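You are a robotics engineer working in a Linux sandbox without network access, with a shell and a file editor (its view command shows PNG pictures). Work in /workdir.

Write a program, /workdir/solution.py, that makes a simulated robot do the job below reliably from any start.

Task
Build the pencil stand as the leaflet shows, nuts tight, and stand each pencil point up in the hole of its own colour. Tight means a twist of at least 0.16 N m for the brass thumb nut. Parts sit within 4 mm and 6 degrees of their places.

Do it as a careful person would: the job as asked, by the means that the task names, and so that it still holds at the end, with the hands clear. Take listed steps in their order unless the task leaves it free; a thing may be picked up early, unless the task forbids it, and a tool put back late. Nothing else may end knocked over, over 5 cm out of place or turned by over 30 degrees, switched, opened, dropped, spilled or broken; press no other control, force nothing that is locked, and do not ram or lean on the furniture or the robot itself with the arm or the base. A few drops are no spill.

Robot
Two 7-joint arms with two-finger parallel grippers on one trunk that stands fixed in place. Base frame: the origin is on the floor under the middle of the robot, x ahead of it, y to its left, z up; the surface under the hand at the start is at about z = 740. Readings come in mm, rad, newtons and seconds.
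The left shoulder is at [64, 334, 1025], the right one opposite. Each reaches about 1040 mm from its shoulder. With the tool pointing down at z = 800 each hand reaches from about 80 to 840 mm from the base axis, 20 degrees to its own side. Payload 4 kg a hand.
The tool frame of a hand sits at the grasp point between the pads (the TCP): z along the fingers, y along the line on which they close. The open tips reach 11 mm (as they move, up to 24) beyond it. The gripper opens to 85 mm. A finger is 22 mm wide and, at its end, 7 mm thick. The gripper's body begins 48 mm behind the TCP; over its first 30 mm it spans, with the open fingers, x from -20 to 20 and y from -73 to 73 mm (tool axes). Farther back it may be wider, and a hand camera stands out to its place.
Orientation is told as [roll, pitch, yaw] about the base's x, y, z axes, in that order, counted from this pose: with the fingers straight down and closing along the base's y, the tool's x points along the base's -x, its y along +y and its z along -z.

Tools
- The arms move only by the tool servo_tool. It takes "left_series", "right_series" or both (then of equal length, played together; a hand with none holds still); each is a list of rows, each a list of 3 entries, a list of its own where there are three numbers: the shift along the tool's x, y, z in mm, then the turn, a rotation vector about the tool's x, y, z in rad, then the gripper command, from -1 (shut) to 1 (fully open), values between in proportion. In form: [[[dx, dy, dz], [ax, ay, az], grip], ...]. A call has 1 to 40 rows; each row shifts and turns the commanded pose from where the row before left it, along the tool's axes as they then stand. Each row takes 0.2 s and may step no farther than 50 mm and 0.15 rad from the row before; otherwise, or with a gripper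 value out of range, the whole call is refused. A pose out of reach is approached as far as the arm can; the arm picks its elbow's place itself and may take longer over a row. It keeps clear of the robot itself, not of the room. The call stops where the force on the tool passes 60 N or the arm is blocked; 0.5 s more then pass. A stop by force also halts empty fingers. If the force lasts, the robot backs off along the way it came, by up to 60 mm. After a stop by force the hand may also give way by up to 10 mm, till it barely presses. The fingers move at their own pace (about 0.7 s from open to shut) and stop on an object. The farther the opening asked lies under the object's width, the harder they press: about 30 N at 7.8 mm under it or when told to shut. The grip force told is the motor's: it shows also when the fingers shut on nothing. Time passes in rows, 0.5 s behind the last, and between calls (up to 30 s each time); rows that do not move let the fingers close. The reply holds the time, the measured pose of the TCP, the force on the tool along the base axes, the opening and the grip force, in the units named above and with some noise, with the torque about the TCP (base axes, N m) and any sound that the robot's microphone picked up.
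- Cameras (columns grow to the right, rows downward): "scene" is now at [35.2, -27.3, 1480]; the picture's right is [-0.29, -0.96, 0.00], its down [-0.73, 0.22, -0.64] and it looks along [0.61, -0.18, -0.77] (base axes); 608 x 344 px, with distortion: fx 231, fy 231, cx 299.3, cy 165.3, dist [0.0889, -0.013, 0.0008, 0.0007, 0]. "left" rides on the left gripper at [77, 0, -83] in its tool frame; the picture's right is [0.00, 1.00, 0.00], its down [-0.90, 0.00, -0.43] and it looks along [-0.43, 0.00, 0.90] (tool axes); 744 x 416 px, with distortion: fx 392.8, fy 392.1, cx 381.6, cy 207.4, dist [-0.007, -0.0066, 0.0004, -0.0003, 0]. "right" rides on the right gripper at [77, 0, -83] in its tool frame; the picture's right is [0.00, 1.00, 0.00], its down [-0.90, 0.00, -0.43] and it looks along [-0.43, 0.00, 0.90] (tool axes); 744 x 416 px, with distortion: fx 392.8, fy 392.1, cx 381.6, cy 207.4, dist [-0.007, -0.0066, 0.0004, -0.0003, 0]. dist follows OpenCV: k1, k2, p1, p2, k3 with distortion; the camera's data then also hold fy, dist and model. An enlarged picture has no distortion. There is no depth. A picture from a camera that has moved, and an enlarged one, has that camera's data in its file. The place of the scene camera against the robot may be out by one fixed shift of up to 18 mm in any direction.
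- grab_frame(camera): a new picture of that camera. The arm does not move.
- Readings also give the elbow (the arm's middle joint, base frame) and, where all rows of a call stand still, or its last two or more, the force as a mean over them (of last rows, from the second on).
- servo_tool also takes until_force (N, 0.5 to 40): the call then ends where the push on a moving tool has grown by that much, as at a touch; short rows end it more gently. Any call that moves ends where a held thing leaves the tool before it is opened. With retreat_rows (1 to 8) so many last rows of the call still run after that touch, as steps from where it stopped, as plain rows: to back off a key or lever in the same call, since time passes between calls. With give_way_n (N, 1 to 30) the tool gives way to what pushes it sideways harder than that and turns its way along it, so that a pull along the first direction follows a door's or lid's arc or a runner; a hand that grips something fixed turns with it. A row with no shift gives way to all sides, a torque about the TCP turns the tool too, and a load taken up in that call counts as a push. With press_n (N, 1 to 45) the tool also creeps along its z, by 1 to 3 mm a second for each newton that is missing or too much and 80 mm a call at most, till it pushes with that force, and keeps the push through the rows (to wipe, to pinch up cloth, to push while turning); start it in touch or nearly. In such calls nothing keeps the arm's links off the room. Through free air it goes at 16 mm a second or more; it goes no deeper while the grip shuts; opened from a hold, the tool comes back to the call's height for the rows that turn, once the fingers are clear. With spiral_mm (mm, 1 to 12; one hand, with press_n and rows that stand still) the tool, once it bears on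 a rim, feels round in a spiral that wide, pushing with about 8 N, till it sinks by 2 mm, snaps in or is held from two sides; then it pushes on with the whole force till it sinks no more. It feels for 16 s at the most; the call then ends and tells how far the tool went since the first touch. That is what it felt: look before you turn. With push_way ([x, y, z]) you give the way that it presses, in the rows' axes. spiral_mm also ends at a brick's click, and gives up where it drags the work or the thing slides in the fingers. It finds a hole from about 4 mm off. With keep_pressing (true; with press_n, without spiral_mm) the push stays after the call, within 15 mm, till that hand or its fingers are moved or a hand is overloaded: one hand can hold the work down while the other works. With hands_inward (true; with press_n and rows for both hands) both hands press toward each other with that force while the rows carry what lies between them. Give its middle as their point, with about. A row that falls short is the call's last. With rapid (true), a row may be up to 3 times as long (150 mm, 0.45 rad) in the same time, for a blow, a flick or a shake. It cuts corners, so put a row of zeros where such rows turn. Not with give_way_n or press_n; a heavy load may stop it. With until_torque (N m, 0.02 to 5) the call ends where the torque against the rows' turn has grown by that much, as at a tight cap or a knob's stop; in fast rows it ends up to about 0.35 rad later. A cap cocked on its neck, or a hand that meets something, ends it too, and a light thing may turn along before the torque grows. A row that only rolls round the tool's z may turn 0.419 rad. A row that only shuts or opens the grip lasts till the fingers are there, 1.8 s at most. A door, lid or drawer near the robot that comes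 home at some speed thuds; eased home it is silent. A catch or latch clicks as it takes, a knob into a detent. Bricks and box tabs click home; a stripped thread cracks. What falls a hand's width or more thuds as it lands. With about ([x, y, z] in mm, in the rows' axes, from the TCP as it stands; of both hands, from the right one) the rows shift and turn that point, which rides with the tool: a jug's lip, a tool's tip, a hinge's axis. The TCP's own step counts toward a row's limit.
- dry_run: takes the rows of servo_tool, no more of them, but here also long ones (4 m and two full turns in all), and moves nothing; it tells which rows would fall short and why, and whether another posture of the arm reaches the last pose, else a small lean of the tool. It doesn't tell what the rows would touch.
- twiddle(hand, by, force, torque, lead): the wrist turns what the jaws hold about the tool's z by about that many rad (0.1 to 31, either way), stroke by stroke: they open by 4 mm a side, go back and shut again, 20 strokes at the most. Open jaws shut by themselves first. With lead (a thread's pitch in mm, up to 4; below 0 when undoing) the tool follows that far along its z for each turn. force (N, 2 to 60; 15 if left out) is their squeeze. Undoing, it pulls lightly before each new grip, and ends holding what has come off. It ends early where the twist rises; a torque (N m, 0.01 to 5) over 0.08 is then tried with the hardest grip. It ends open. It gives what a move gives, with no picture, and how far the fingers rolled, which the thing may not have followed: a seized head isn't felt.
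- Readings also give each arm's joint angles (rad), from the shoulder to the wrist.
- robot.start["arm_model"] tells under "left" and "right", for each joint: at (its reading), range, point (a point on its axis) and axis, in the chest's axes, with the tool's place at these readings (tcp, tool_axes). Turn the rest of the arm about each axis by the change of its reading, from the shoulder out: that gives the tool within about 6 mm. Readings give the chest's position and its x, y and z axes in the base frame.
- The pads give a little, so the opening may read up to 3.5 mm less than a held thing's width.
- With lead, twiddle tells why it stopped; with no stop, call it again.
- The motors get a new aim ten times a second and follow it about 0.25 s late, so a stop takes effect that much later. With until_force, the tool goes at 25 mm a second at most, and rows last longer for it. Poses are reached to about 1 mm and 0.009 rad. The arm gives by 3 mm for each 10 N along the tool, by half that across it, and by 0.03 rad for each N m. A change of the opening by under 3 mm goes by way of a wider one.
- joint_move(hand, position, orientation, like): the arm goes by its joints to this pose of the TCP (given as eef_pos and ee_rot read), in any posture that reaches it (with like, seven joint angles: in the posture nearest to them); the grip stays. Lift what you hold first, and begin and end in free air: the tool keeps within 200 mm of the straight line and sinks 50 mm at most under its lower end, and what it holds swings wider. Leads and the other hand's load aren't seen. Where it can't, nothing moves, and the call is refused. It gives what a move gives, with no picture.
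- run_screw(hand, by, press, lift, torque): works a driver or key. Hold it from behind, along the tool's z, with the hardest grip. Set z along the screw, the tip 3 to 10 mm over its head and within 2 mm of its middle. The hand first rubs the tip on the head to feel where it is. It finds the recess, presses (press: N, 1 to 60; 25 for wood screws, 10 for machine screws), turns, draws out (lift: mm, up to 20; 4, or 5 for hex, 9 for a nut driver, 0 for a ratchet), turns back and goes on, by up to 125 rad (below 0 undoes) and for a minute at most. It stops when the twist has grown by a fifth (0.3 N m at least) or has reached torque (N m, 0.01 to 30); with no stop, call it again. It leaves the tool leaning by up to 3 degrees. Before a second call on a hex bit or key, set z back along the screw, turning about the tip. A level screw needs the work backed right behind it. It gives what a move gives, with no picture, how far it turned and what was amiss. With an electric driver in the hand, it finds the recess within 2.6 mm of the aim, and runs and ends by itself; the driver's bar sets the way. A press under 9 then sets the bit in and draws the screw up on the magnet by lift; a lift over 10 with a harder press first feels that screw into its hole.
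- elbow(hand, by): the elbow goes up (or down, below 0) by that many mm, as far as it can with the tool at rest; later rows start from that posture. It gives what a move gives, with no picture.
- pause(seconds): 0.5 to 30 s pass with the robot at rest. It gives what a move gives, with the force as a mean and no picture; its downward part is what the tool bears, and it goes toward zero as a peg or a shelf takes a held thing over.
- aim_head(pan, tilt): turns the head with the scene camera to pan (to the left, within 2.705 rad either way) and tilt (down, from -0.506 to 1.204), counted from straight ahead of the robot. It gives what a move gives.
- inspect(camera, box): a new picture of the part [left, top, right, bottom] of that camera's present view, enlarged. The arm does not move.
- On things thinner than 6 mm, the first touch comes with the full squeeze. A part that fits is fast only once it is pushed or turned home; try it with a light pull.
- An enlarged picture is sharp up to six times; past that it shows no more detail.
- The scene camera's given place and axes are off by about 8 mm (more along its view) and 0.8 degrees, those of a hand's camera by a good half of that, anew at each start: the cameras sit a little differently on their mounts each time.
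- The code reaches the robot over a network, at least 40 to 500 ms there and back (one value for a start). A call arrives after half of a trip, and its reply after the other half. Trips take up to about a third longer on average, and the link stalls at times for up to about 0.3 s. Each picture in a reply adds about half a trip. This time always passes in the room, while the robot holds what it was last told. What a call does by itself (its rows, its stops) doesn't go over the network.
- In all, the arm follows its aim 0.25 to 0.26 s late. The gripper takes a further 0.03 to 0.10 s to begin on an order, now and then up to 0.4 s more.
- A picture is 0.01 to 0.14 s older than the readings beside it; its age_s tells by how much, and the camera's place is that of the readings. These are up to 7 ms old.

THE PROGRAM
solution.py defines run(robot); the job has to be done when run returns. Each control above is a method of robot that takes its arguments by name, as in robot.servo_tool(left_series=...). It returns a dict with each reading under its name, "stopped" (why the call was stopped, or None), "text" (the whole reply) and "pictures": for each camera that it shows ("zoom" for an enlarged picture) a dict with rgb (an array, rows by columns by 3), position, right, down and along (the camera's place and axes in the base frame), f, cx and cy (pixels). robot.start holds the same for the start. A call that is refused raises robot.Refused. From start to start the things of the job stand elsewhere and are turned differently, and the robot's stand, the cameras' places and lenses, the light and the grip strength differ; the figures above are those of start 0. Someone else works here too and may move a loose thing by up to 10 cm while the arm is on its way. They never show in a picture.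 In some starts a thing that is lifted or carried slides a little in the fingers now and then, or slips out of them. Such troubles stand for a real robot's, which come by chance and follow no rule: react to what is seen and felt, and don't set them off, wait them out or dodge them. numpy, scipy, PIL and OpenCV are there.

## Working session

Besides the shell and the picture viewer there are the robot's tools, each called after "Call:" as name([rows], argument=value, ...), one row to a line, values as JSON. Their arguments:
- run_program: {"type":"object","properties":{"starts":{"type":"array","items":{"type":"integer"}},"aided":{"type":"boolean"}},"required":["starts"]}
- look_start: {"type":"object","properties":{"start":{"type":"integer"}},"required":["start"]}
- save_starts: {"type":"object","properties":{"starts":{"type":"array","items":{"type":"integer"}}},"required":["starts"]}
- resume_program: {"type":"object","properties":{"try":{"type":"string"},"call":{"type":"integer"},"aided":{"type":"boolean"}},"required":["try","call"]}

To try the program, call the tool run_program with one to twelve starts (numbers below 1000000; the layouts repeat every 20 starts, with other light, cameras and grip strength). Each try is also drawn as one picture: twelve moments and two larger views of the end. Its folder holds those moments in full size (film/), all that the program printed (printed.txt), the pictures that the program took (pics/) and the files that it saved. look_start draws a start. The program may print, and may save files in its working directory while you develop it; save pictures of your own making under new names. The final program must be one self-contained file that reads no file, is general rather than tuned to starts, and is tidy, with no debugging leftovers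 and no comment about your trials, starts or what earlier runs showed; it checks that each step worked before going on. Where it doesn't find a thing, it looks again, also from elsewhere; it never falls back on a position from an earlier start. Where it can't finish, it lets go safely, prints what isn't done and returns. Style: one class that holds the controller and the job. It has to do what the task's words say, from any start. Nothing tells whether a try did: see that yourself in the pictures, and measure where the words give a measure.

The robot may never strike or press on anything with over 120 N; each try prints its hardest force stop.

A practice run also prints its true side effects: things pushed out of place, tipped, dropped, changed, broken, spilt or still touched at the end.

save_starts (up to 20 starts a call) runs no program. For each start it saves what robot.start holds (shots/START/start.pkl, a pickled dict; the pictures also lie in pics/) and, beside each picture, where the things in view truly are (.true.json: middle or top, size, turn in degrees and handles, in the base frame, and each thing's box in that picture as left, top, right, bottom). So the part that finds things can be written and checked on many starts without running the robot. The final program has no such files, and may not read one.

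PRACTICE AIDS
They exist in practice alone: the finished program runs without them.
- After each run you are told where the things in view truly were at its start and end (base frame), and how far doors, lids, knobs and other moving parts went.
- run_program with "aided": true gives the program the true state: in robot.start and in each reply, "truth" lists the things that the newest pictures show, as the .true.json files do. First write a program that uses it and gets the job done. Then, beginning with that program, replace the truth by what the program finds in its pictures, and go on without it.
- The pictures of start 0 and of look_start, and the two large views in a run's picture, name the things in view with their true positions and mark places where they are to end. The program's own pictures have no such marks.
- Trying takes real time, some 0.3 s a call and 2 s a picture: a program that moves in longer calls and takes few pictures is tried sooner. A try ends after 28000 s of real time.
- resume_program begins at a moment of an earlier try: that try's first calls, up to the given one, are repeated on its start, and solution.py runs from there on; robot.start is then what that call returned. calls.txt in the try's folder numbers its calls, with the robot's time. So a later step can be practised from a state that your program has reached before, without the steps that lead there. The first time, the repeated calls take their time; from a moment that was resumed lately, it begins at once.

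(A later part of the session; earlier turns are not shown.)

```bash
cd /workdir; grep -v xxx runs/005_start1/printed.txt
```

```text
left to [ 400.  350. 1050.] at [ 399.9  349.  1049. ] rot err 0.0046 None t 4.4 []
right to [ 500. -400. 1050.] at [ 499.9 -399.5 1051. ] rot err 0.0014 None t 7.4 []
a 7.4 [499.9, -399.5, 1051.0] [-0.001, 0.0, 1.499] [-0.028, 0.328, 0.187, 1.445, -0.061, 1.37, -1.424] None
right to [ 550. -200.  950.] at [ 550.8 -201.2  947.9] rot err 0.0062 None t 10.2 []
b 10.2 [550.8, -201.2, 947.9] [0.003, -0.005, 3.002] [0.145, 0.562, -0.182, 1.424, 0.106, 1.169, -0.48] None
pause 11.8 [550.5, -201.2, 947.4] [0.002, -0.005, 2.998] [0.143, 0.562, -0.182, 1.426, 0.105, 1.166, -0.482] None
zero 12.6 [550.5, -201.3, 947.4] [0.002, -0.005, 2.998] [0.143, 0.562, -0.182, 1.426, 0.105, 1.166, -0.482] None
zero 13.4 [550.5, -201.2, 947.4] [0.002, -0.005, 2.998] [0.143, 0.562, -0.182, 1.426, 0.105, 1.166, -0.482] None
[0.3, 0, 0] 14.2 [550.5, -201.3, 947.4] [0.002, -0.005, 2.998] [0.143, 0.562, -0.182, 1.426, 0.105, 1.166, -0.482] None
[0.3, 0, 0] 15.0 [550.8, -200.4, 948.7] [0.002, -0.005, 2.998] [0.147, 0.562, -0.182, 1.422, 0.105, 1.171, -0.483] None
[0.3, 0, 0] 15.8 [550.8, -200.5, 948.5] [0.002, -0.005, 2.998] [0.145, 0.562, -0.182, 1.422, 0.105, 1.171, -0.483] None
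[0.3, 0, 0] 16.6 [551.7, -200.6, 948.4] [0.002, -0.005, 2.998] [0.145, 0.565, -0.182, 1.419, 0.105, 1.171, -0.483] None
[0.3, 0, 0] 17.4 [551.7, -200.6, 948.5] [0.002, -0.005, 2.998] [0.145, 0.564, -0.182, 1.419, 0.105, 1.171, -0.483] None
[0.3, 0, 0] 18.2 [551.7, -200.6, 948.5] [0.002, -0.005, 2.998] [0.145, 0.564, -0.182, 1.419, 0.105, 1.171, -0.483] None
[-0.3, 0, 0] 19.1 [551.7, -200.6, 948.5] [0.002, -0.005, 2.998] [0.145, 0.564, -0.182, 1.419, 0.105, 1.171, -0.483] None
[-0.3, 0, 0] 19.9 [551.7, -200.6, 948.5] [0.002, -0.005, 2.998] [0.145, 0.564, -0.182, 1.419, 0.105, 1.171, -0.483] None
[-0.3, 0, 0] 20.7 [550.7, -200.3, 948.6] [0.002, -0.005, 2.998] [0.147, 0.562, -0.182, 1.422, 0.105, 1.169, -0.483] None
[-0.3, 0, 0] 21.5 [551.0, -199.3, 947.4] [0.002, -0.005, 2.998] [0.148, 0.565, -0.182, 1.422, 0.105, 1.168, -0.485] None
[-0.3, 0, 0] 22.4 [551.0, -199.4, 947.4] [0.002, -0.005, 2.998] [0.148, 0.564, -0.182, 1.422, 0.105, 1.168, -0.485] None
[-0.3, 0, 0] 23.2 [551.0, -199.4, 947.4] [0.002, -0.005, 2.998] [0.148, 0.564, -0.182, 1.422, 0.105, 1.168, -0.485] None
[0, 0.3, 0] 24.0 [550.6, -200.5, 947.5] [0.002, -0.005, 2.998] [0.145, 0.564, -0.182, 1.424, 0.105, 1.168, -0.483] None
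[0, 0.3, 0] 24.8 [550.4, -201.6, 947.5] [0.002, -0.005, 2.998] [0.143, 0.562, -0.18, 1.428, 0.103, 1.166, -0.482] None
[0, 0.3, 0] 25.6 [550.4, -201.5, 947.5] [0.002, -0.005, 2.998] [0.145, 0.562, -0.18, 1.426, 0.105, 1.168, -0.482] None
[0, 0.3, 0] 26.4 [549.9, -202.5, 948.7] [0.002, -0.005, 2.998] [0.141, 0.56, -0.182, 1.428, 0.103, 1.169, -0.48] None
[0, 0.3, 0] 27.3 [550.0, -202.4, 948.6] [0.002, -0.005, 2.998] [0.141, 0.56, -0.182, 1.428, 0.103, 1.169, -0.48] None
[0, -0.3, 0] 28.1 [550.0, -202.5, 948.6] [0.002, -0.005, 2.998] [0.141, 0.56, -0.18, 1.428, 0.103, 1.169, -0.48] None
[0, -0.3, 0] 28.9 [550.0, -202.5, 948.6] [0.002, -0.005, 2.998] [0.141, 0.56, -0.18, 1.428, 0.103, 1.169, -0.48] None
[0, -0.3, 0] 29.7 [550.0, -202.4, 948.6] [0.002, -0.005, 2.998] [0.141, 0.56, -0.182, 1.428, 0.103, 1.169, -0.48] None
[0, -0.3, 0] 30.5 [550.5, -201.3, 947.6] [0.002, -0.005, 2.998] [0.145, 0.562, -0.18, 1.426, 0.105, 1.168, -0.482] None
[0, -0.3, 0] 31.3 [549.7, -201.0, 948.4] [0.002, -0.003, 2.998] [0.145, 0.559, -0.182, 1.429, 0.103, 1.168, -0.483] None
[0, 0, 1] 32.1 [548.7, -200.6, 946.0] [0.002, -0.005, 2.998] [0.147, 0.56, -0.18, 1.435, 0.103, 1.161, -0.485] None
[0, 0, 1] 32.9 [549.0, -199.6, 946.3] [0.002, -0.003, 2.998] [0.148, 0.56, -0.18, 1.433, 0.105, 1.162, -0.487] None
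[0, 0, -2] 33.7 [549.8, -200.0, 947.7] [0.002, -0.005, 2.998] [0.147, 0.562, -0.18, 1.428, 0.103, 1.168, -0.485] None
[0, 0, 20] 34.5 [549.1, -200.3, 927.1] [0.0, -0.002, 2.998] [0.148, 0.579, -0.176, 1.47, 0.108, 1.107, -0.489] None
[0, 0, 20] 35.3 [550.0, -201.4, 906.8] [0.002, -0.003, 2.998] [0.148, 0.604, -0.173, 1.497, 0.112, 1.054, -0.489] None
[0, 0, -40] 36.1 [549.3, -202.0, 947.3] [0.0, 0.0, 2.998] [0.131, 0.559, -0.201, 1.438, 0.115, 1.155, -0.49] None
[20, 0, 0] 37.0 [568.8, -203.9, 946.4] [0.0, -0.003, 2.998] [0.127, 0.602, -0.195, 1.361, 0.117, 1.192, -0.476] None
[-20, 0, 0] 37.8 [548.5, -202.2, 947.3] [0.0, 0.0, 2.998] [0.131, 0.555, -0.199, 1.442, 0.113, 1.155, -0.49] None
[0, 20, 0] 38.6 [544.5, -222.9, 947.4] [0.0, -0.002, 2.998] [0.091, 0.538, -0.197, 1.471, 0.11, 1.143, -0.449] None
[0, -20, 0] 39.4 [549.2, -203.8, 947.8] [0.002, -0.002, 2.998] [0.133, 0.557, -0.195, 1.436, 0.113, 1.161, -0.487] None
[0, 0, 40]x2+3z 41.0 [548.6, -201.6, 868.0] [0.0, -0.002, 2.998] [0.145, 0.651, -0.176, 1.553, 0.131, 0.951, -0.506] None
[0, 0, -40]x2+3z 42.6 [547.6, -200.3, 947.6] [0.0, -0.002, 2.998] [0.143, 0.555, -0.185, 1.44, 0.106, 1.159, -0.487] None
[40, 0, 0]x2+3z 44.2 [629.1, -214.5, 950.1] [0.0, -0.002, 2.998] [0.12, 0.73, -0.162, 1.108, 0.112, 1.314, -0.414] None
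[-40, 0, 0]x2+3z 45.8 [550.6, -202.3, 949.4] [0.0, -0.002, 2.998] [0.127, 0.56, -0.206, 1.428, 0.117, 1.168, -0.49] None
down6 46.6 [549.5, -201.5, 943.1] [0.0, -0.002, 2.998] [0.129, 0.565, -0.204, 1.44, 0.119, 1.15, -0.494] None
down6 47.5 [550.4, -201.4, 937.8] [0.0, -0.002, 2.998] [0.131, 0.572, -0.202, 1.447, 0.12, 1.136, -0.496] None
down6 48.3 [550.2, -201.3, 931.4] [0.0, -0.002, 2.998] [0.131, 0.578, -0.201, 1.457, 0.122, 1.121, -0.497] None
down6 49.1 [549.1, -201.1, 925.1] [0.0, -0.002, 2.998] [0.133, 0.583, -0.201, 1.471, 0.122, 1.101, -0.499] None
down6 49.9 [549.3, -200.9, 918.5] [0.0, -0.003, 2.998] [0.133, 0.592, -0.199, 1.48, 0.124, 1.086, -0.501] None
down6 50.7 [549.7, -200.7, 912.9] [0.0, -0.002, 2.998] [0.134, 0.599, -0.197, 1.489, 0.126, 1.07, -0.503] None
down6 51.5 [550.0, -200.8, 906.2] [0.0, -0.002, 2.998] [0.136, 0.606, -0.195, 1.497, 0.127, 1.052, -0.504] None
down6 52.3 [550.3, -200.0, 900.1] [0.0, -0.002, 2.998] [0.138, 0.614, -0.194, 1.504, 0.129, 1.038, -0.506] None
down6 53.1 [549.0, -200.1, 894.2] [0.0, -0.002, 2.998] [0.138, 0.62, -0.192, 1.517, 0.131, 1.021, -0.508] None
down6 53.9 [548.1, -199.7, 888.1] [0.0, -0.002, 2.998] [0.141, 0.627, -0.19, 1.527, 0.133, 1.004, -0.511] None
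[0.003, 0, 0] 54.7 [549.2, -199.8, 888.4] [0.0, -0.002, 2.998] [0.14, 0.627, -0.19, 1.524, 0.131, 1.005, -0.51] None
[0.003, 0, 0] 55.5 [548.9, -200.8, 888.1] [-0.008, 0.0, 2.998] [0.131, 0.623, -0.195, 1.532, 0.126, 0.997, -0.501] None
[0.003, 0, 0] 56.4 [549.2, -200.5, 887.9] [-0.008, 0.0, 2.998] [0.131, 0.625, -0.195, 1.531, 0.126, 0.997, -0.501] None
[-0.009, 0, 0] 57.1 [550.1, -200.8, 888.2] [0.0, -0.002, 2.998] [0.138, 0.628, -0.19, 1.522, 0.133, 1.005, -0.508] None
[0, 0.003, 0] 58.0 [550.0, -200.7, 888.0] [0.0, -0.002, 2.998] [0.138, 0.628, -0.19, 1.522, 0.131, 1.005, -0.508] None
[0, 0.003, 0] 58.8 [549.6, -200.7, 888.9] [0.002, 0.007, 2.998] [0.141, 0.623, -0.188, 1.531, 0.136, 0.995, -0.513] None
[0, 0.003, 0] 59.6 [549.6, -200.6, 889.0] [0.002, 0.007, 2.998] [0.141, 0.623, -0.188, 1.531, 0.136, 0.995, -0.511] None
[0, -0.009, 0] 60.4 [550.9, -201.2, 888.8] [0.0, -0.002, 2.998] [0.138, 0.63, -0.19, 1.518, 0.131, 1.009, -0.506] None
```

```bash
cd /workdir; python3 -c "
from PIL import Image
W=Image.new('RGB',(380*4,250*4))
for i,s in enumerate(range(4,20)):
    W.paste(Image.open(f'shots/{s}/pics/000_scene.png').crop((110,10,490,260)),((i%4)*380,(i//4)*250))
W.save('tmp/scenes.png')
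"
```

```text
(no output)
```

View /workdir/tmp/scenes.png

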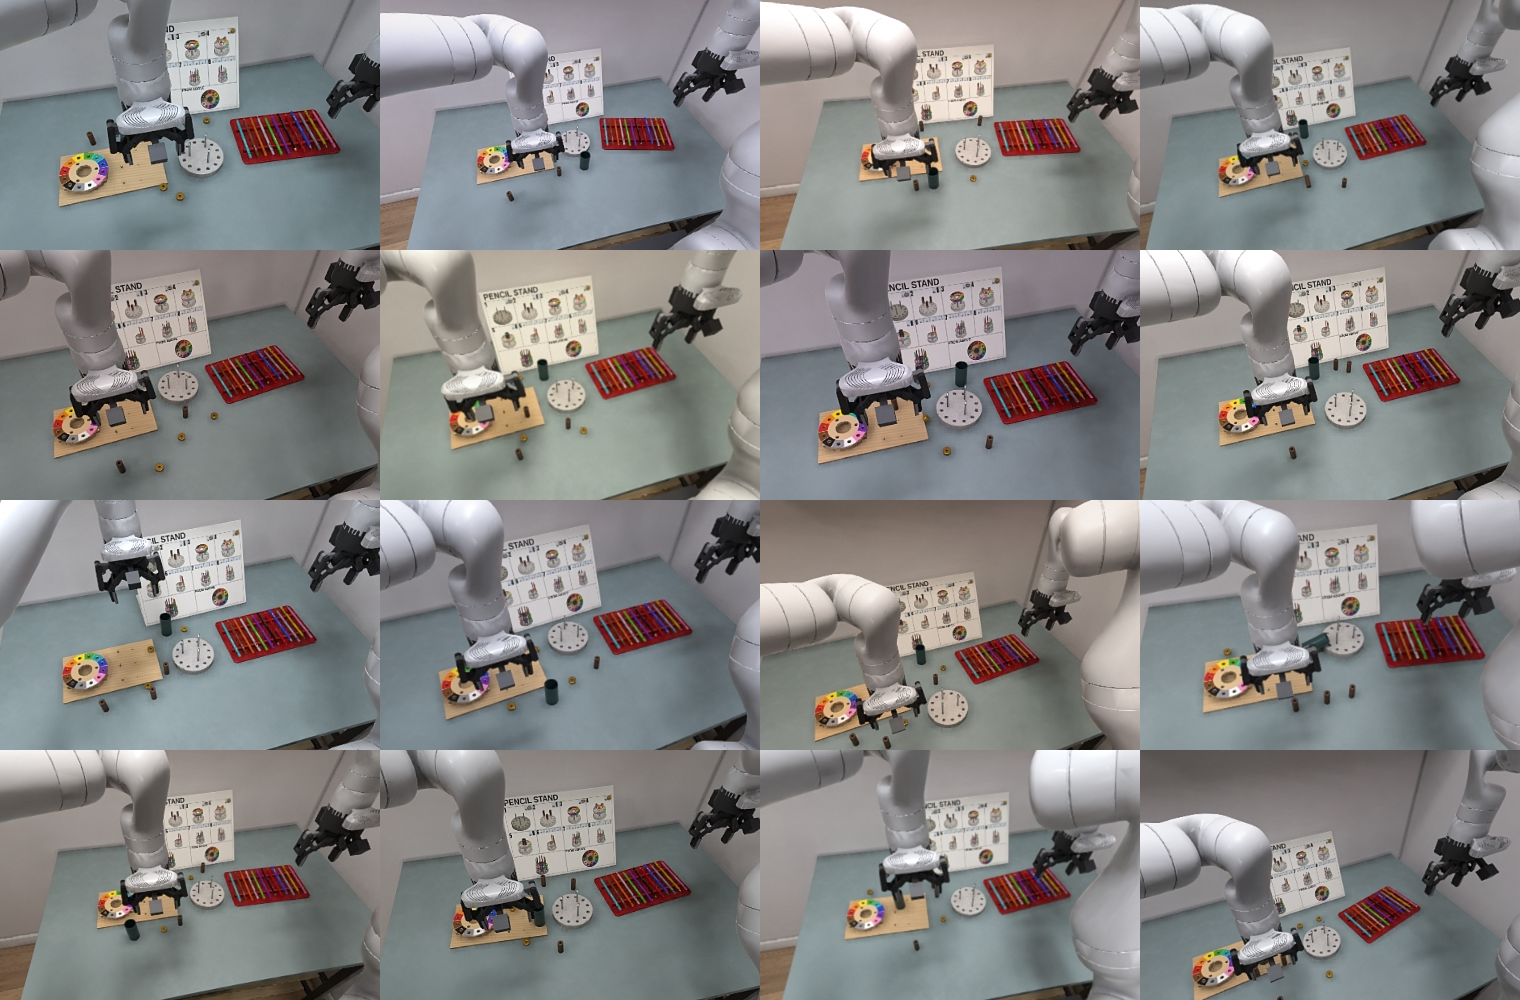

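```bash
cd /workdir
cat > dev/kin.py <<'EOF'
import numpy as np, math, pickle
from scipy.spatial.transform import Rotation as Rot
def rot(axis, a):
    x,y,z=axis; c,s=math.cos(a),math.sin(a); C=1-c
    return np.array([[c+x*x*C,x*y*C-z*s,x*z*C+y*s],[y*x*C+z*s,c+y*y*C,y*z*C-x*s],[z*x*C-y*s,z*y*C+x*s,c+z*z*C]])
def tool(head, lean=0.0):
    c,s,cl,sl=math.cos(head),math.sin(head),math.cos(lean),math.sin(lean)
    z=np.array([sl*c,sl*s,-cl]); x=np.array([cl*c,cl*s,sl])
    return np.c_[x,np.cross(z,x),z]
class Arm:
    def __init__(s,start,h):
        m=start['arm_model'][h]; C=np.array(start['chest position'])
        s.q0=np.array(m['at']); s.pt=np.array(m['point'])+C; s.ax=np.array(m['axis']); s.ax/=np.linalg.norm(s.ax,axis=1)[:,None]
        s.tcp=np.array(m['tcp'])+C; s.R=np.array(m['tool_axes']).T; s.lim=np.array(m['range'])
    def fk(s,q):
        R=np.eye(3); t=np.zeros(3); P=[];A=[]
        for i in range(7):
            P.append(R@s.pt[i]+t); A.append(R@s.ax[i])
            Q=rot(s.ax[i],q[i]-s.q0[i]); t=R@(s.pt[i]-Q@s.pt[i])+t; R=R@Q
        return R@s.tcp+t,R@s.R,np.array(P),np.array(A)
    def ik(s,p,R,q,n=60):
        q=np.array(q,float)
        for _ in range(n):
            x,X,P,A=s.fk(q)
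            e=np.r_[(p-x)/300,Rot.from_matrix(R@X.T).as_rotvec()]
            if np.linalg.norm(e)<1e-3: return q,True
            J=np.r_[np.cross(A,x-P).T/300,A.T]
            d=J.T@np.linalg.solve(J@J.T+1e-3*np.eye(6),e)
            d*=min(1,0.3/np.abs(d).max())
            q=np.clip(q+d,s.lim[:,0],s.lim[:,1])
        return q,False
if __name__=='__main__':
    st=pickle.load(open('shots/0/start.pkl','rb'))
    a=Arm(st,'right')
    P=a.pt; print(np.linalg.norm(P[3]-P[1]),np.linalg.norm(P[5]-P[3]),np.linalg.norm(a.tcp-P[5]))
    q0=np.array([0.145,0.562,-0.182,1.424,0.106,1.169,-0.48])
    print(a.fk(q0)[:2])
    for z in (770,830,900,1000,1090):
        for lean in (0,10,25,45):
            q=q0
            for x in range(500,1100,5):
                q,ok=a.ik(np.array([x,-334,z]),tool(0,math.radians(lean)),q)
                if not ok: break
            print(z,lean,x-64,q.round(2))
EOF
python3 dev/kin.py
```

```text
420.77293163890675 314.4838787601044 309.50008077543373
(array([ 550.84176757, -200.75900664,  948.6295088 ]), array([[ 0.99041596, -0.13807514, -0.00339876],
       [-0.13808263, -0.99041866, -0.00204855],
       [-0.00308337,  0.00249825, -0.99999222]]))
770 0 731 [-0.01  1.51 -0.11  0.03  0.11  1.65  0.01]
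770 10 786 [-0.    1.52 -0.14  0.03  0.13  1.48  0.01]
770 25 866 [ 0.    1.57 -0.3   0.03  0.29  1.2   0.02]
770 45 436 [ 0.32  0.96  0.47  2.53  0.26 -1.19 -0.4 ]
830 0 726 [-0.01  1.44 -0.06  0.03  0.06  1.76  0.01]
830 10 781 [-0.    1.45 -0.08  0.03  0.08  1.58  0.01]
830 25 861 [-0.    1.48 -0.22  0.03  0.21  1.28  0.02]
830 45 436 [ 0.35  0.68  0.52  2.53  0.34 -0.93 -0.39]
900 0 711 [-0.01  1.34 -0.06  0.03  0.07  1.85  0.01]
900 10 766 [-0.01  1.35 -0.08  0.03  0.08  1.67  0.01]
900 25 846 [-0.01  1.36 -0.17  0.03  0.16  1.34  0.01]
900 45 436 [ 0.42  0.36  0.57  2.53  0.41 -0.56 -0.41]
1000 0 676 [-0.01  1.19 -0.09  0.03  0.09  1.98  0.01]
1000 10 731 [-0.01  1.19 -0.1   0.03  0.1   1.79  0.01]
1000 25 821 [-0.01  1.25 -0.02  0.03  0.02  1.53  0.01]
1000 45 926 [-0.    1.32 -0.41  0.03  0.4   1.06  0.01]
1090 0 631 [-0.01  1.04 -0.11  0.03  0.11  2.04  0.01]
1090 10 686 [-0.01  1.04 -0.1   0.03  0.1   1.92  0.01]
1090 25 781 [-0.01  1.12  0.    0.03 -0.01  1.66  0.01]
1090 45 896 [-0.01  1.19  0.16  0.03 -0.16  1.2   0.  ]
```

```bash
cd /workdir; cat > dev/base.py <<'EOF'
import math, pickle
import numpy as np
import cv2
from scipy.spatial.transform import Rotation as Rot

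R0 = np.diag([-1.0, 1.0, -1.0])
D = math.radians

def rpy(r, p, y):
    return Rot.from_euler('xyz', [r, p, y]).as_matrix() @ R0

def tool(head, lean=0.0):
    c,s,cl,sl=math.cos(head),math.sin(head),math.cos(lean),math.sin(lean)
    z=np.array([sl*c,sl*s,-cl]); x=np.array([cl*c,cl*s,sl])
    return np.c_[x,np.cross(z,x),z]

CAM = np.array([77.0, 0, -83]); ALONG = np.array([-0.43, 0, 0.903])

class Ctl:
    def __init__(self, robot):
        self.robot = robot
        self.last = robot.start
        self.grip = {h: 1.0 for h in ('left', 'right')}
        self.cmd = {h: self.pose(h) for h in ('left', 'right')}
        self.shots = []
    def pose(self, h):
        return np.array(self.last[h+'_eef_pos'], float), rpy(*self.last[h+'_ee_rot'])
    def rows(self, p0, Ra, p1, Rb, g, step=45, astep=0.14):
        rv = Rot.from_matrix(Ra.T @ Rb).as_rotvec()
        n = max(1, math.ceil(np.linalg.norm(p1-p0)/step), math.ceil(np.linalg.norm(rv)/astep))
        out = []
        for i in range(n):
            Ri = Ra @ Rot.from_rotvec(rv*i/n).as_matrix()
            out.append([(Ri.T @ (p1-p0)/n).tolist(), (rv/n).tolist(), g])
        return out
    def move(self, h, p=None, R=None, g=None, step=45, **kw):
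        p0, Ra = self.cmd[h]
        p = p0 if p is None else np.array(p, float)
        R = Ra if R is None else R
        if g is not None: self.grip[h] = g
        rows = self.rows(p0, Ra, p, R, self.grip[h], step)
        for i in range(0, len(rows), 40):
            self.last = self.robot.servo_tool(**{h+'_series': rows[i:i+40]}, **kw)
        q, Q = self.pose(h)
        self.cmd[h] = (p, R)
        e = np.linalg.norm(Rot.from_matrix(Q.T@R).as_rotvec())
        if np.linalg.norm(q-p) > 3 or e > 0.02 or self.last['stopped']:
            print(h, 'to', p.round(1), 'at', q, 'rot err', e.round(4), self.last['stopped'], 't', self.last['time'], [v for k,v in self.last.items() if 'reach' in k])
            self.cmd[h] = (q, Q)
        return self.last
    def aim(self, h, target, head, lean, dist, off=0.0):
        R = tool(head, lean)
        a = R @ (Rot.from_rotvec([0, off, 0]).as_matrix() @ ALONG)
        self.move(h, np.array(target) - a*dist - R @ CAM, R)
    def shot(self, cam, tag, box=None):
        r = self.robot.inspect(camera=cam, box=box) if box else self.robot.grab_frame(camera=cam)
        p = dict(r['pictures']['zoom' if box else cam]); p['tag'] = tag; p['cam'] = cam
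        p['read'] = {k: v for k, v in self.last.items() if k not in ('pictures', 'text')}
        p['truth'] = r.get('truth')
        self.shots.append(p)
        return p
    def save(self):
        pickle.dump(self.shots, open('shots.pkl', 'wb'))
EOF
cat dev/base.py > solution.py; cat >> solution.py <<'EOF'
def run(robot):
    c = Ctl(robot)
    c.move('left', [420, 250, 1050], tool(D(90)))
    c.move('left', [450, 300, 1050], tool(0, D(25)))
    c.move('right', [500, -400, 1050], tool(D(-90)))
    B = np.array([612, -211, 765.])
    for head, lean, d in ((0,25,230),(-70,25,230),(-40,60,230),(60,25,230),(20,60,230),(-20,0,230)):
        c.aim('right', B, D(head), D(lean), d, D(6))
        c.shot('right', 'base'); c.shot('right', 'basez', [170, 50, 590, 285])
    c.move('right', [560, -400, 1000], tool(0, D(25)))
    G = np.array([630, 168, 768.])
    for head, lean, d in ((0,25,230),(40,25,230),(0,65,230),(-60,25,230),(-50,65,230)):
        c.aim('left', G, D(head), D(lean), d, D(6))
        c.shot('left', 'ring'); c.shot('left', 'ringz', [170, 50, 590, 285])
    N = np.array([610, -20, 755.])
    for head, lean, d in ((-20,25,260),(-20,65,260)):
        c.aim('left', N, D(head), D(lean), d, D(6))
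        c.shot('left', 'nut'); c.shot('left', 'nutz', [170, 50, 590, 285])
    c.move('left', [450, 200, 1000], tool(D(-30), D(25)))
    T = np.array([686, -470, 760.])
    for head, lean, d in ((0,25,260),(-20,65,260),(-70,55,260)):
        c.aim('right', T, D(head), D(lean), d, D(6))
        c.shot('right', 'tray'); c.shot('right', 'trayz', [170, 50, 590, 285])
    c.move('right', [500, -250, 950], tool(D(0), 0))
    c.move('left', [500, 20, 950], tool(D(-90), D(90)))
    for g in (1, -0.5, -0.85):
        c.move('right', g=g)
        c.shot('left', 'grip')
    c.move('right', R=tool(D(-90)))
    for g in (-0.85, -0.5, 0, 1):
        c.move('right', g=g)
        c.shot('left', 'grip'); c.shot('right', 'own')
    c.save()
EOF
```

```text
(no output)
```

Call:
run_program(starts=[0], aided=true)

```text
start 0: the program ran to its end; ended at 89 s after 74 calls; force stops 0; side effects: none; picture: runs/006_start0/film.png
truly, at the start (base frame, mm): stone stand base middle [612.0, -211.0, 786.0], turned -90.0 degrees; walnut spacer middle [656.0, 45.0, 773.0], turned 45.0 degrees; walnut spacer middle [766.0, -34.0, 765.0], turned -28.0 degrees; walnut spacer middle [650.0, -94.0, 765.0], turned -180.0 degrees; colour wheel ring middle [630.0, 168.0, 764.0], turned -15.0 degrees; teal brush cup middle [796.0, 99.0, 782.0], turned 91.0 degrees; signal red pencil middle [681.0, -507.0, 760.0], turned 175.0 degrees; bright orange pencil middle [694.0, -383.0, 760.0], turned 175.0 degrees; canary yellow pencil middle [679.0, -582.0, 760.0], turned -5.0 degrees; meadow green pencil middle [688.0, -433.0, 760.0], turned 175.0 degrees; lake teal pencil middle [699.0, -333.0, 760.0], turned 175.0 degrees; true blue pencil middle [683.0, -533.0, 760.0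], turned -5.0 degrees; royal purple pencil middle [686.0, -458.0, 760.0], turned 175.0 degrees; lotus pink pencil middle [675.0, -607.0, 760.0], turned 175.0 degrees; chalk white pencil middle [694.0, -408.0, 760.0], turned 175.0 degrees; mist grey pencil middle [677.0, -557.0, 760.0], turned 175.0 degrees
truly, at the end (base frame, mm): stone stand base middle [612.0, -211.0, 786.0], turned -90.0 degrees; walnut spacer middle [656.0, 45.0, 773.0], turned 45.0 degrees; walnut spacer middle [766.0, -34.0, 765.0], turned -28.0 degrees; walnut spacer middle [650.0, -94.0, 765.0], turned -180.0 degrees; colour wheel ring middle [630.0, 168.0, 764.0], turned -15.0 degrees; teal brush cup middle [796.0, 99.0, 782.0], turned 91.0 degrees; signal red pencil middle [681.0, -507.0, 760.0], turned 175.0 degrees; bright orange pencil middle [694.0, -383.0, 760.0], turned 175.0 degrees; canary yellow pencil middle [679.0, -582.0, 760.0], turned -5.0 degrees; meadow green pencil middle [688.0, -433.0, 760.0], turned 175.0 degrees; lake teal pencil middle [699.0, -333.0, 760.0], turned 175.0 degrees; true blue pencil middle [683.0, -533.0, 760.0], turned -5.0 degrees; royal purple pencil middle [686.0, -458.0, 760.0], turned 175.0 degrees; lotus pink pencil middle [675.0, -607.0, 760.0], turned 175.0 degrees; chalk white pencil middle [694.0, -408.0, 760.0], turned 175.0 degrees; mist grey pencil middle [677.0, -557.0, 760.0], turned 175.0 degrees
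left to [ 420.  250. 1050.] at [ 416.3  226.1 1048.6] rot err 0.161 None t 3.9 ['row 11 (row 11: joint 6, 7 at its end (1 is at the shoulder); short by 4.0 mm and 0.035 rad)']
left to [ 450.  300. 1050.] at [ 414.9  226.  1047.5] rot err 1.7601 None t 4.9 ['row 1 (row 1: joint 6, 7 at its end (1 is at the shoulder); short by 7.0 mm and 0.122 rad)']
right to [ 502.9 -250.7  831.6] at [ 522.3 -253.   843.1] rot err 0.2177 None t 27.1 ['row 6 (row 6: joint 4 at its end (1 is at the shoulder); short by 9.0 mm and 0.087 rad)']
right to [ 560. -400. 1000.] at [ 557.2 -399.6  998. ] rot err 0.006 None t 34.7 []
left to [573.1 168.  889.2] at [ 414.5  224.7 1046.4] rot err 1.7606 None t 35.7 ['row 1 (row 1: joint 6, 7 at its end (1 is at the shoulder); short by 18.0 mm and 0.122 rad)']
left to [586.4 131.4 889.2] at [ 415.3  223.8 1044.5] rot err 1.0919 None t 37.7 ['row 1 (row 1: joint 6, 7 at its end (1 is at the shoulder); short by 29.0 mm and 0.122 rad)']
left to [508.5 168.  824.3] at [ 415.4  222.5 1041.6] rot err 1.9493 None t 39.7 ['row 1 (row 1: joint 6, 7 at its end (1 is at the shoulder); short by 14.0 mm and 0.122 rad)']
left to [601.5 217.3 889.2] at [ 414.7  221.9 1041.1] rot err 2.745 None t 41.7 ['row 1 (row 1: joint 6, 7 at its end (1 is at the shoulder); short by 12.0 mm and 0.14 rad)']
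left to [551.9 261.1 824.3] at [ 415.1  221.7 1039. ] rot err 2.6295 None t 43.7 ['row 1 (row 1: joint 6, 7 at its end (1 is at the shoulder); short by 12.0 mm and 0.122 rad)']
left to [5.538e+02 5.000e-01 9.061e+02] at [ 414.6  220.6 1038.2] rot err 2.0461 None t 45.7 ['row 1 (row 1: joint 6, 7 at its end (1 is at the shoulder); short by 19.0 mm and 0.122 rad)']
left to [475.7  28.9 832.3] at [ 414.6  218.1 1034.7] rot err 2.1708 None t 47.8 ['row 1 (row 1: joint 6, 7 at its end (1 is at the shoulder); short by 15.0 mm and 0.105 rad)']
left to [ 450.  200. 1000.] at [ 414.3  216.9 1034.8] rot err 2.1949 None t 49.7 ['row 1 (row 1: joint 6, 7 at its end (1 is at the shoulder); short by 3.0 mm and 0.122 rad)']
right to [ 551.7 -421.1  837.3] at [ 552.6 -418.8  841.5] rot err 0.0083 None t 57.9 []
right to [ 642.5 -350.4  860.9] at [ 643.1 -353.9  860.2] rot err 0.003 None t 61.8 []
```

```bash
cd /workdir; ls runs/006_start0 runs/006_start0/* | head -40
```

```text
runs/006_start0/calls.txt
runs/006_start0/film.png
runs/006_start0/printed.txt
runs/006_start0/shots.pkl
runs/006_start0/solution.py

runs/006_start0:
calls.txt
film
film.png
pics
printed.txt
shots.pkl
solution.py

runs/006_start0/film:
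00_0s.png
01_8s.png
02_24s.png
03_32s.png
04_38s.png
05_44s.png
06_58s.png
07_66s.png
08_71s.png
09_77s.png
10_89s.png
11_89s.png

runs/006_start0/pics:
000_left.json
000_left.png
000_right.json
000_right.png
000_scene.json
000_scene.png
006_right.json
006_right.png
007_zoom.json
007_zoom.png
```

```bash
cd /workdir; cat > dev/mont.py <<'EOF'
import sys,pickle,numpy as np,cv2
def mont(imgs,out,cols=2,scale=1.0):
    h=max(i.shape[0] for i in imgs); w=max(i.shape[1] for i in imgs)
    rows=(len(imgs)+cols-1)//cols
    W=np.zeros((rows*h,cols*w,3),np.uint8)
    for k,i in enumerate(imgs):
        if i.ndim==2: i=np.dstack([i]*3)
        W[(k//cols)*h:(k//cols)*h+i.shape[0],(k%cols)*w:(k%cols)*w+i.shape[1]]=i
    if scale!=1: W=cv2.resize(W,None,fx=scale,fy=scale,interpolation=cv2.INTER_AREA if scale<1 else cv2.INTER_CUBIC)
    cv2.imwrite(out,W[...,::-1])
if __name__=='__main__':
    S=pickle.load(open(sys.argv[1],'rb'))
    tags=sys.argv[2].split(',')
    mont([s['rgb'] for s in S if s['tag'] in tags],'tmp/m.png',int(sys.argv[3]) if len(sys.argv)>3 else 2,float(sys.argv[4]) if len(sys.argv)>4 else 1)
EOF
python3 dev/mont.py runs/006_start0/shots.pkl basez
```

```text
(no output)
```

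View /workdir/tmp/m.png

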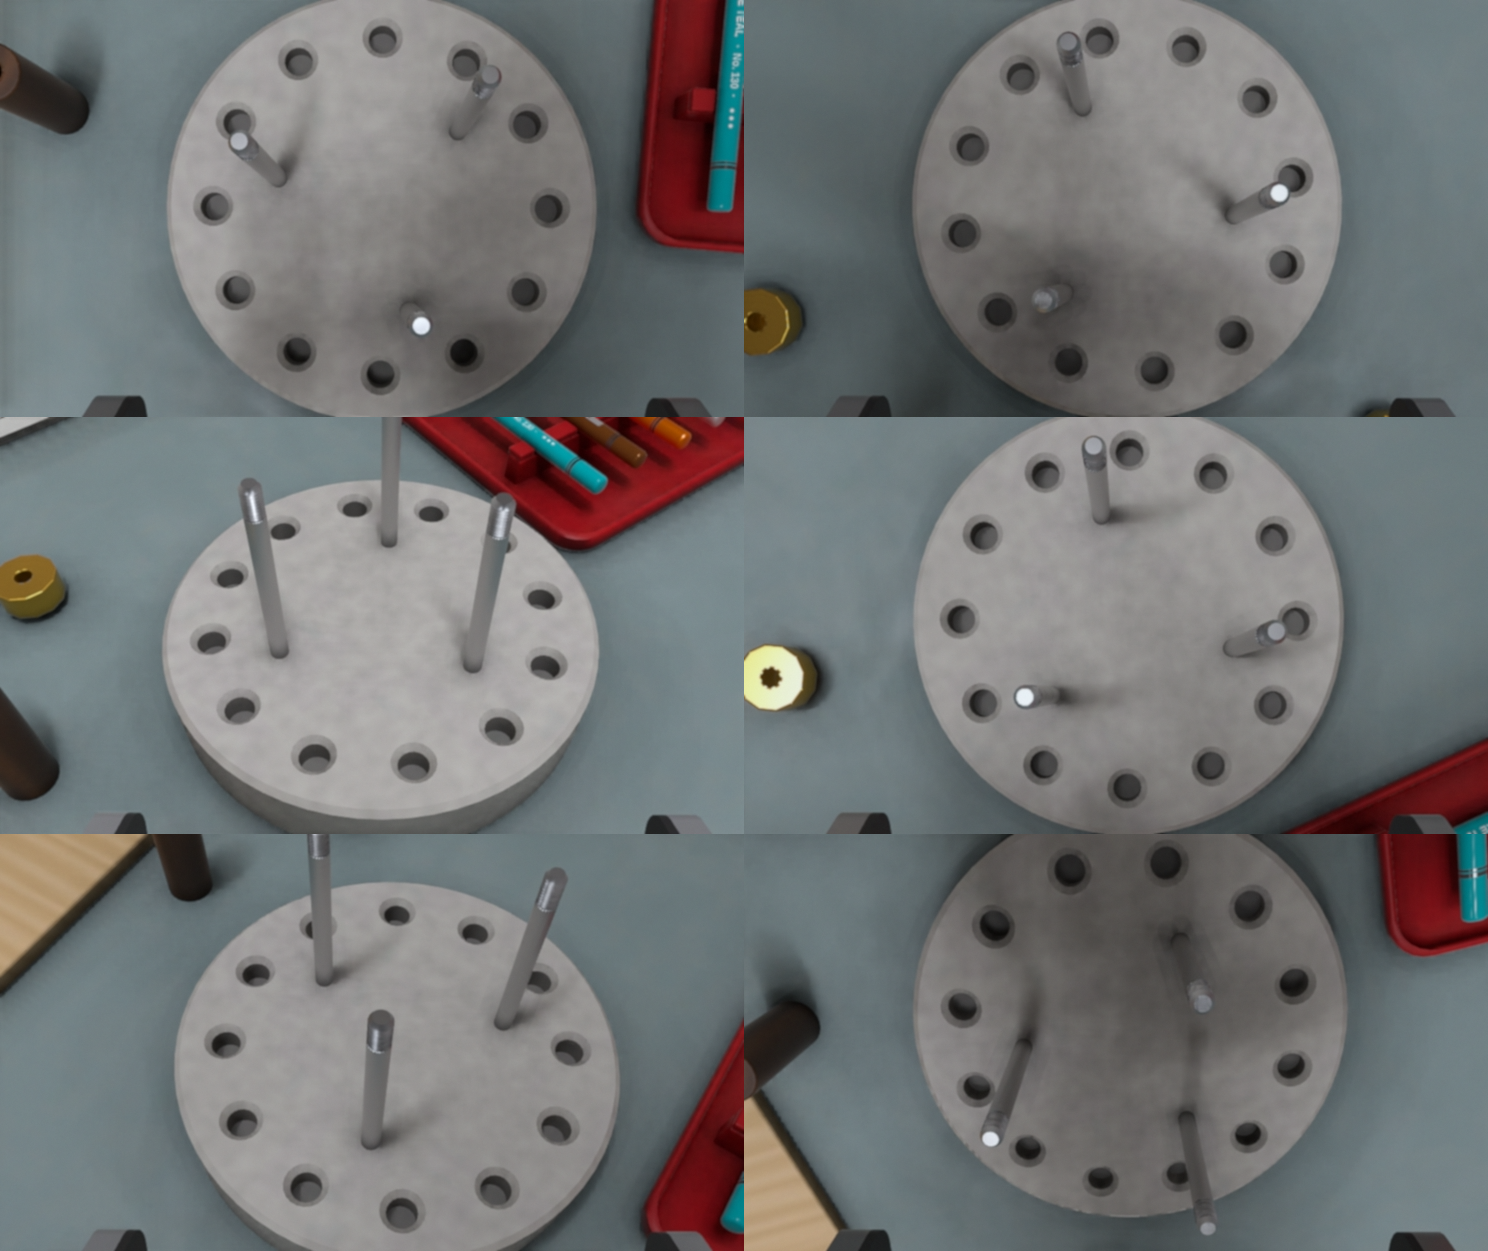

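```bash
cd /workdir; python3 -c "
import sys; sys.path.insert(0,'dev')
from mont import *
S=pickle.load(open('runs/006_start0/shots.pkl','rb'))
G=[s for s in S if s['tag']=='grip']; O=[s for s in S if s['tag']=='own']; T=[s for s in S if s['tag']=='trayz']
mont([G[0]['rgb'],G[2]['rgb'],G[3]['rgb'],G[6]['rgb'],O[0]['rgb'],O[1]['rgb'],T[1]['rgb'],T[2]['rgb']],'tmp/m.png')
for g in G: print(g['position'],g['along'],g['read']['right_eef_pos'],g['read']['right_grip_width'])
"
```

```text
[ 498.9  102.8 1026.7] [-0.0049 -0.9006 -0.4346] [502.4, -250.4, 950.5] 85.3
[ 498.9  102.8 1026.7] [-0.0049 -0.9007 -0.4345] [502.4, -250.4, 950.5] 21.3
[ 498.8  102.8 1026.7] [-0.005  -0.9007 -0.4345] [502.4, -250.4, 950.5] 6.9
[ 499.   102.7 1026.6] [-0.0049 -0.9007 -0.4345] [501.0, -249.1, 948.1] 6.9
[ 499.   102.7 1026.6] [-0.005  -0.9007 -0.4345] [501.0, -249.1, 948.1] 21.0
[ 499.   102.7 1026.6] [-0.005  -0.9007 -0.4345] [501.0, -249.1, 948.1] 42.9
[ 499.   102.7 1026.6] [-0.005  -0.9007 -0.4345] [501.0, -249.1, 948.1] 85.3
```

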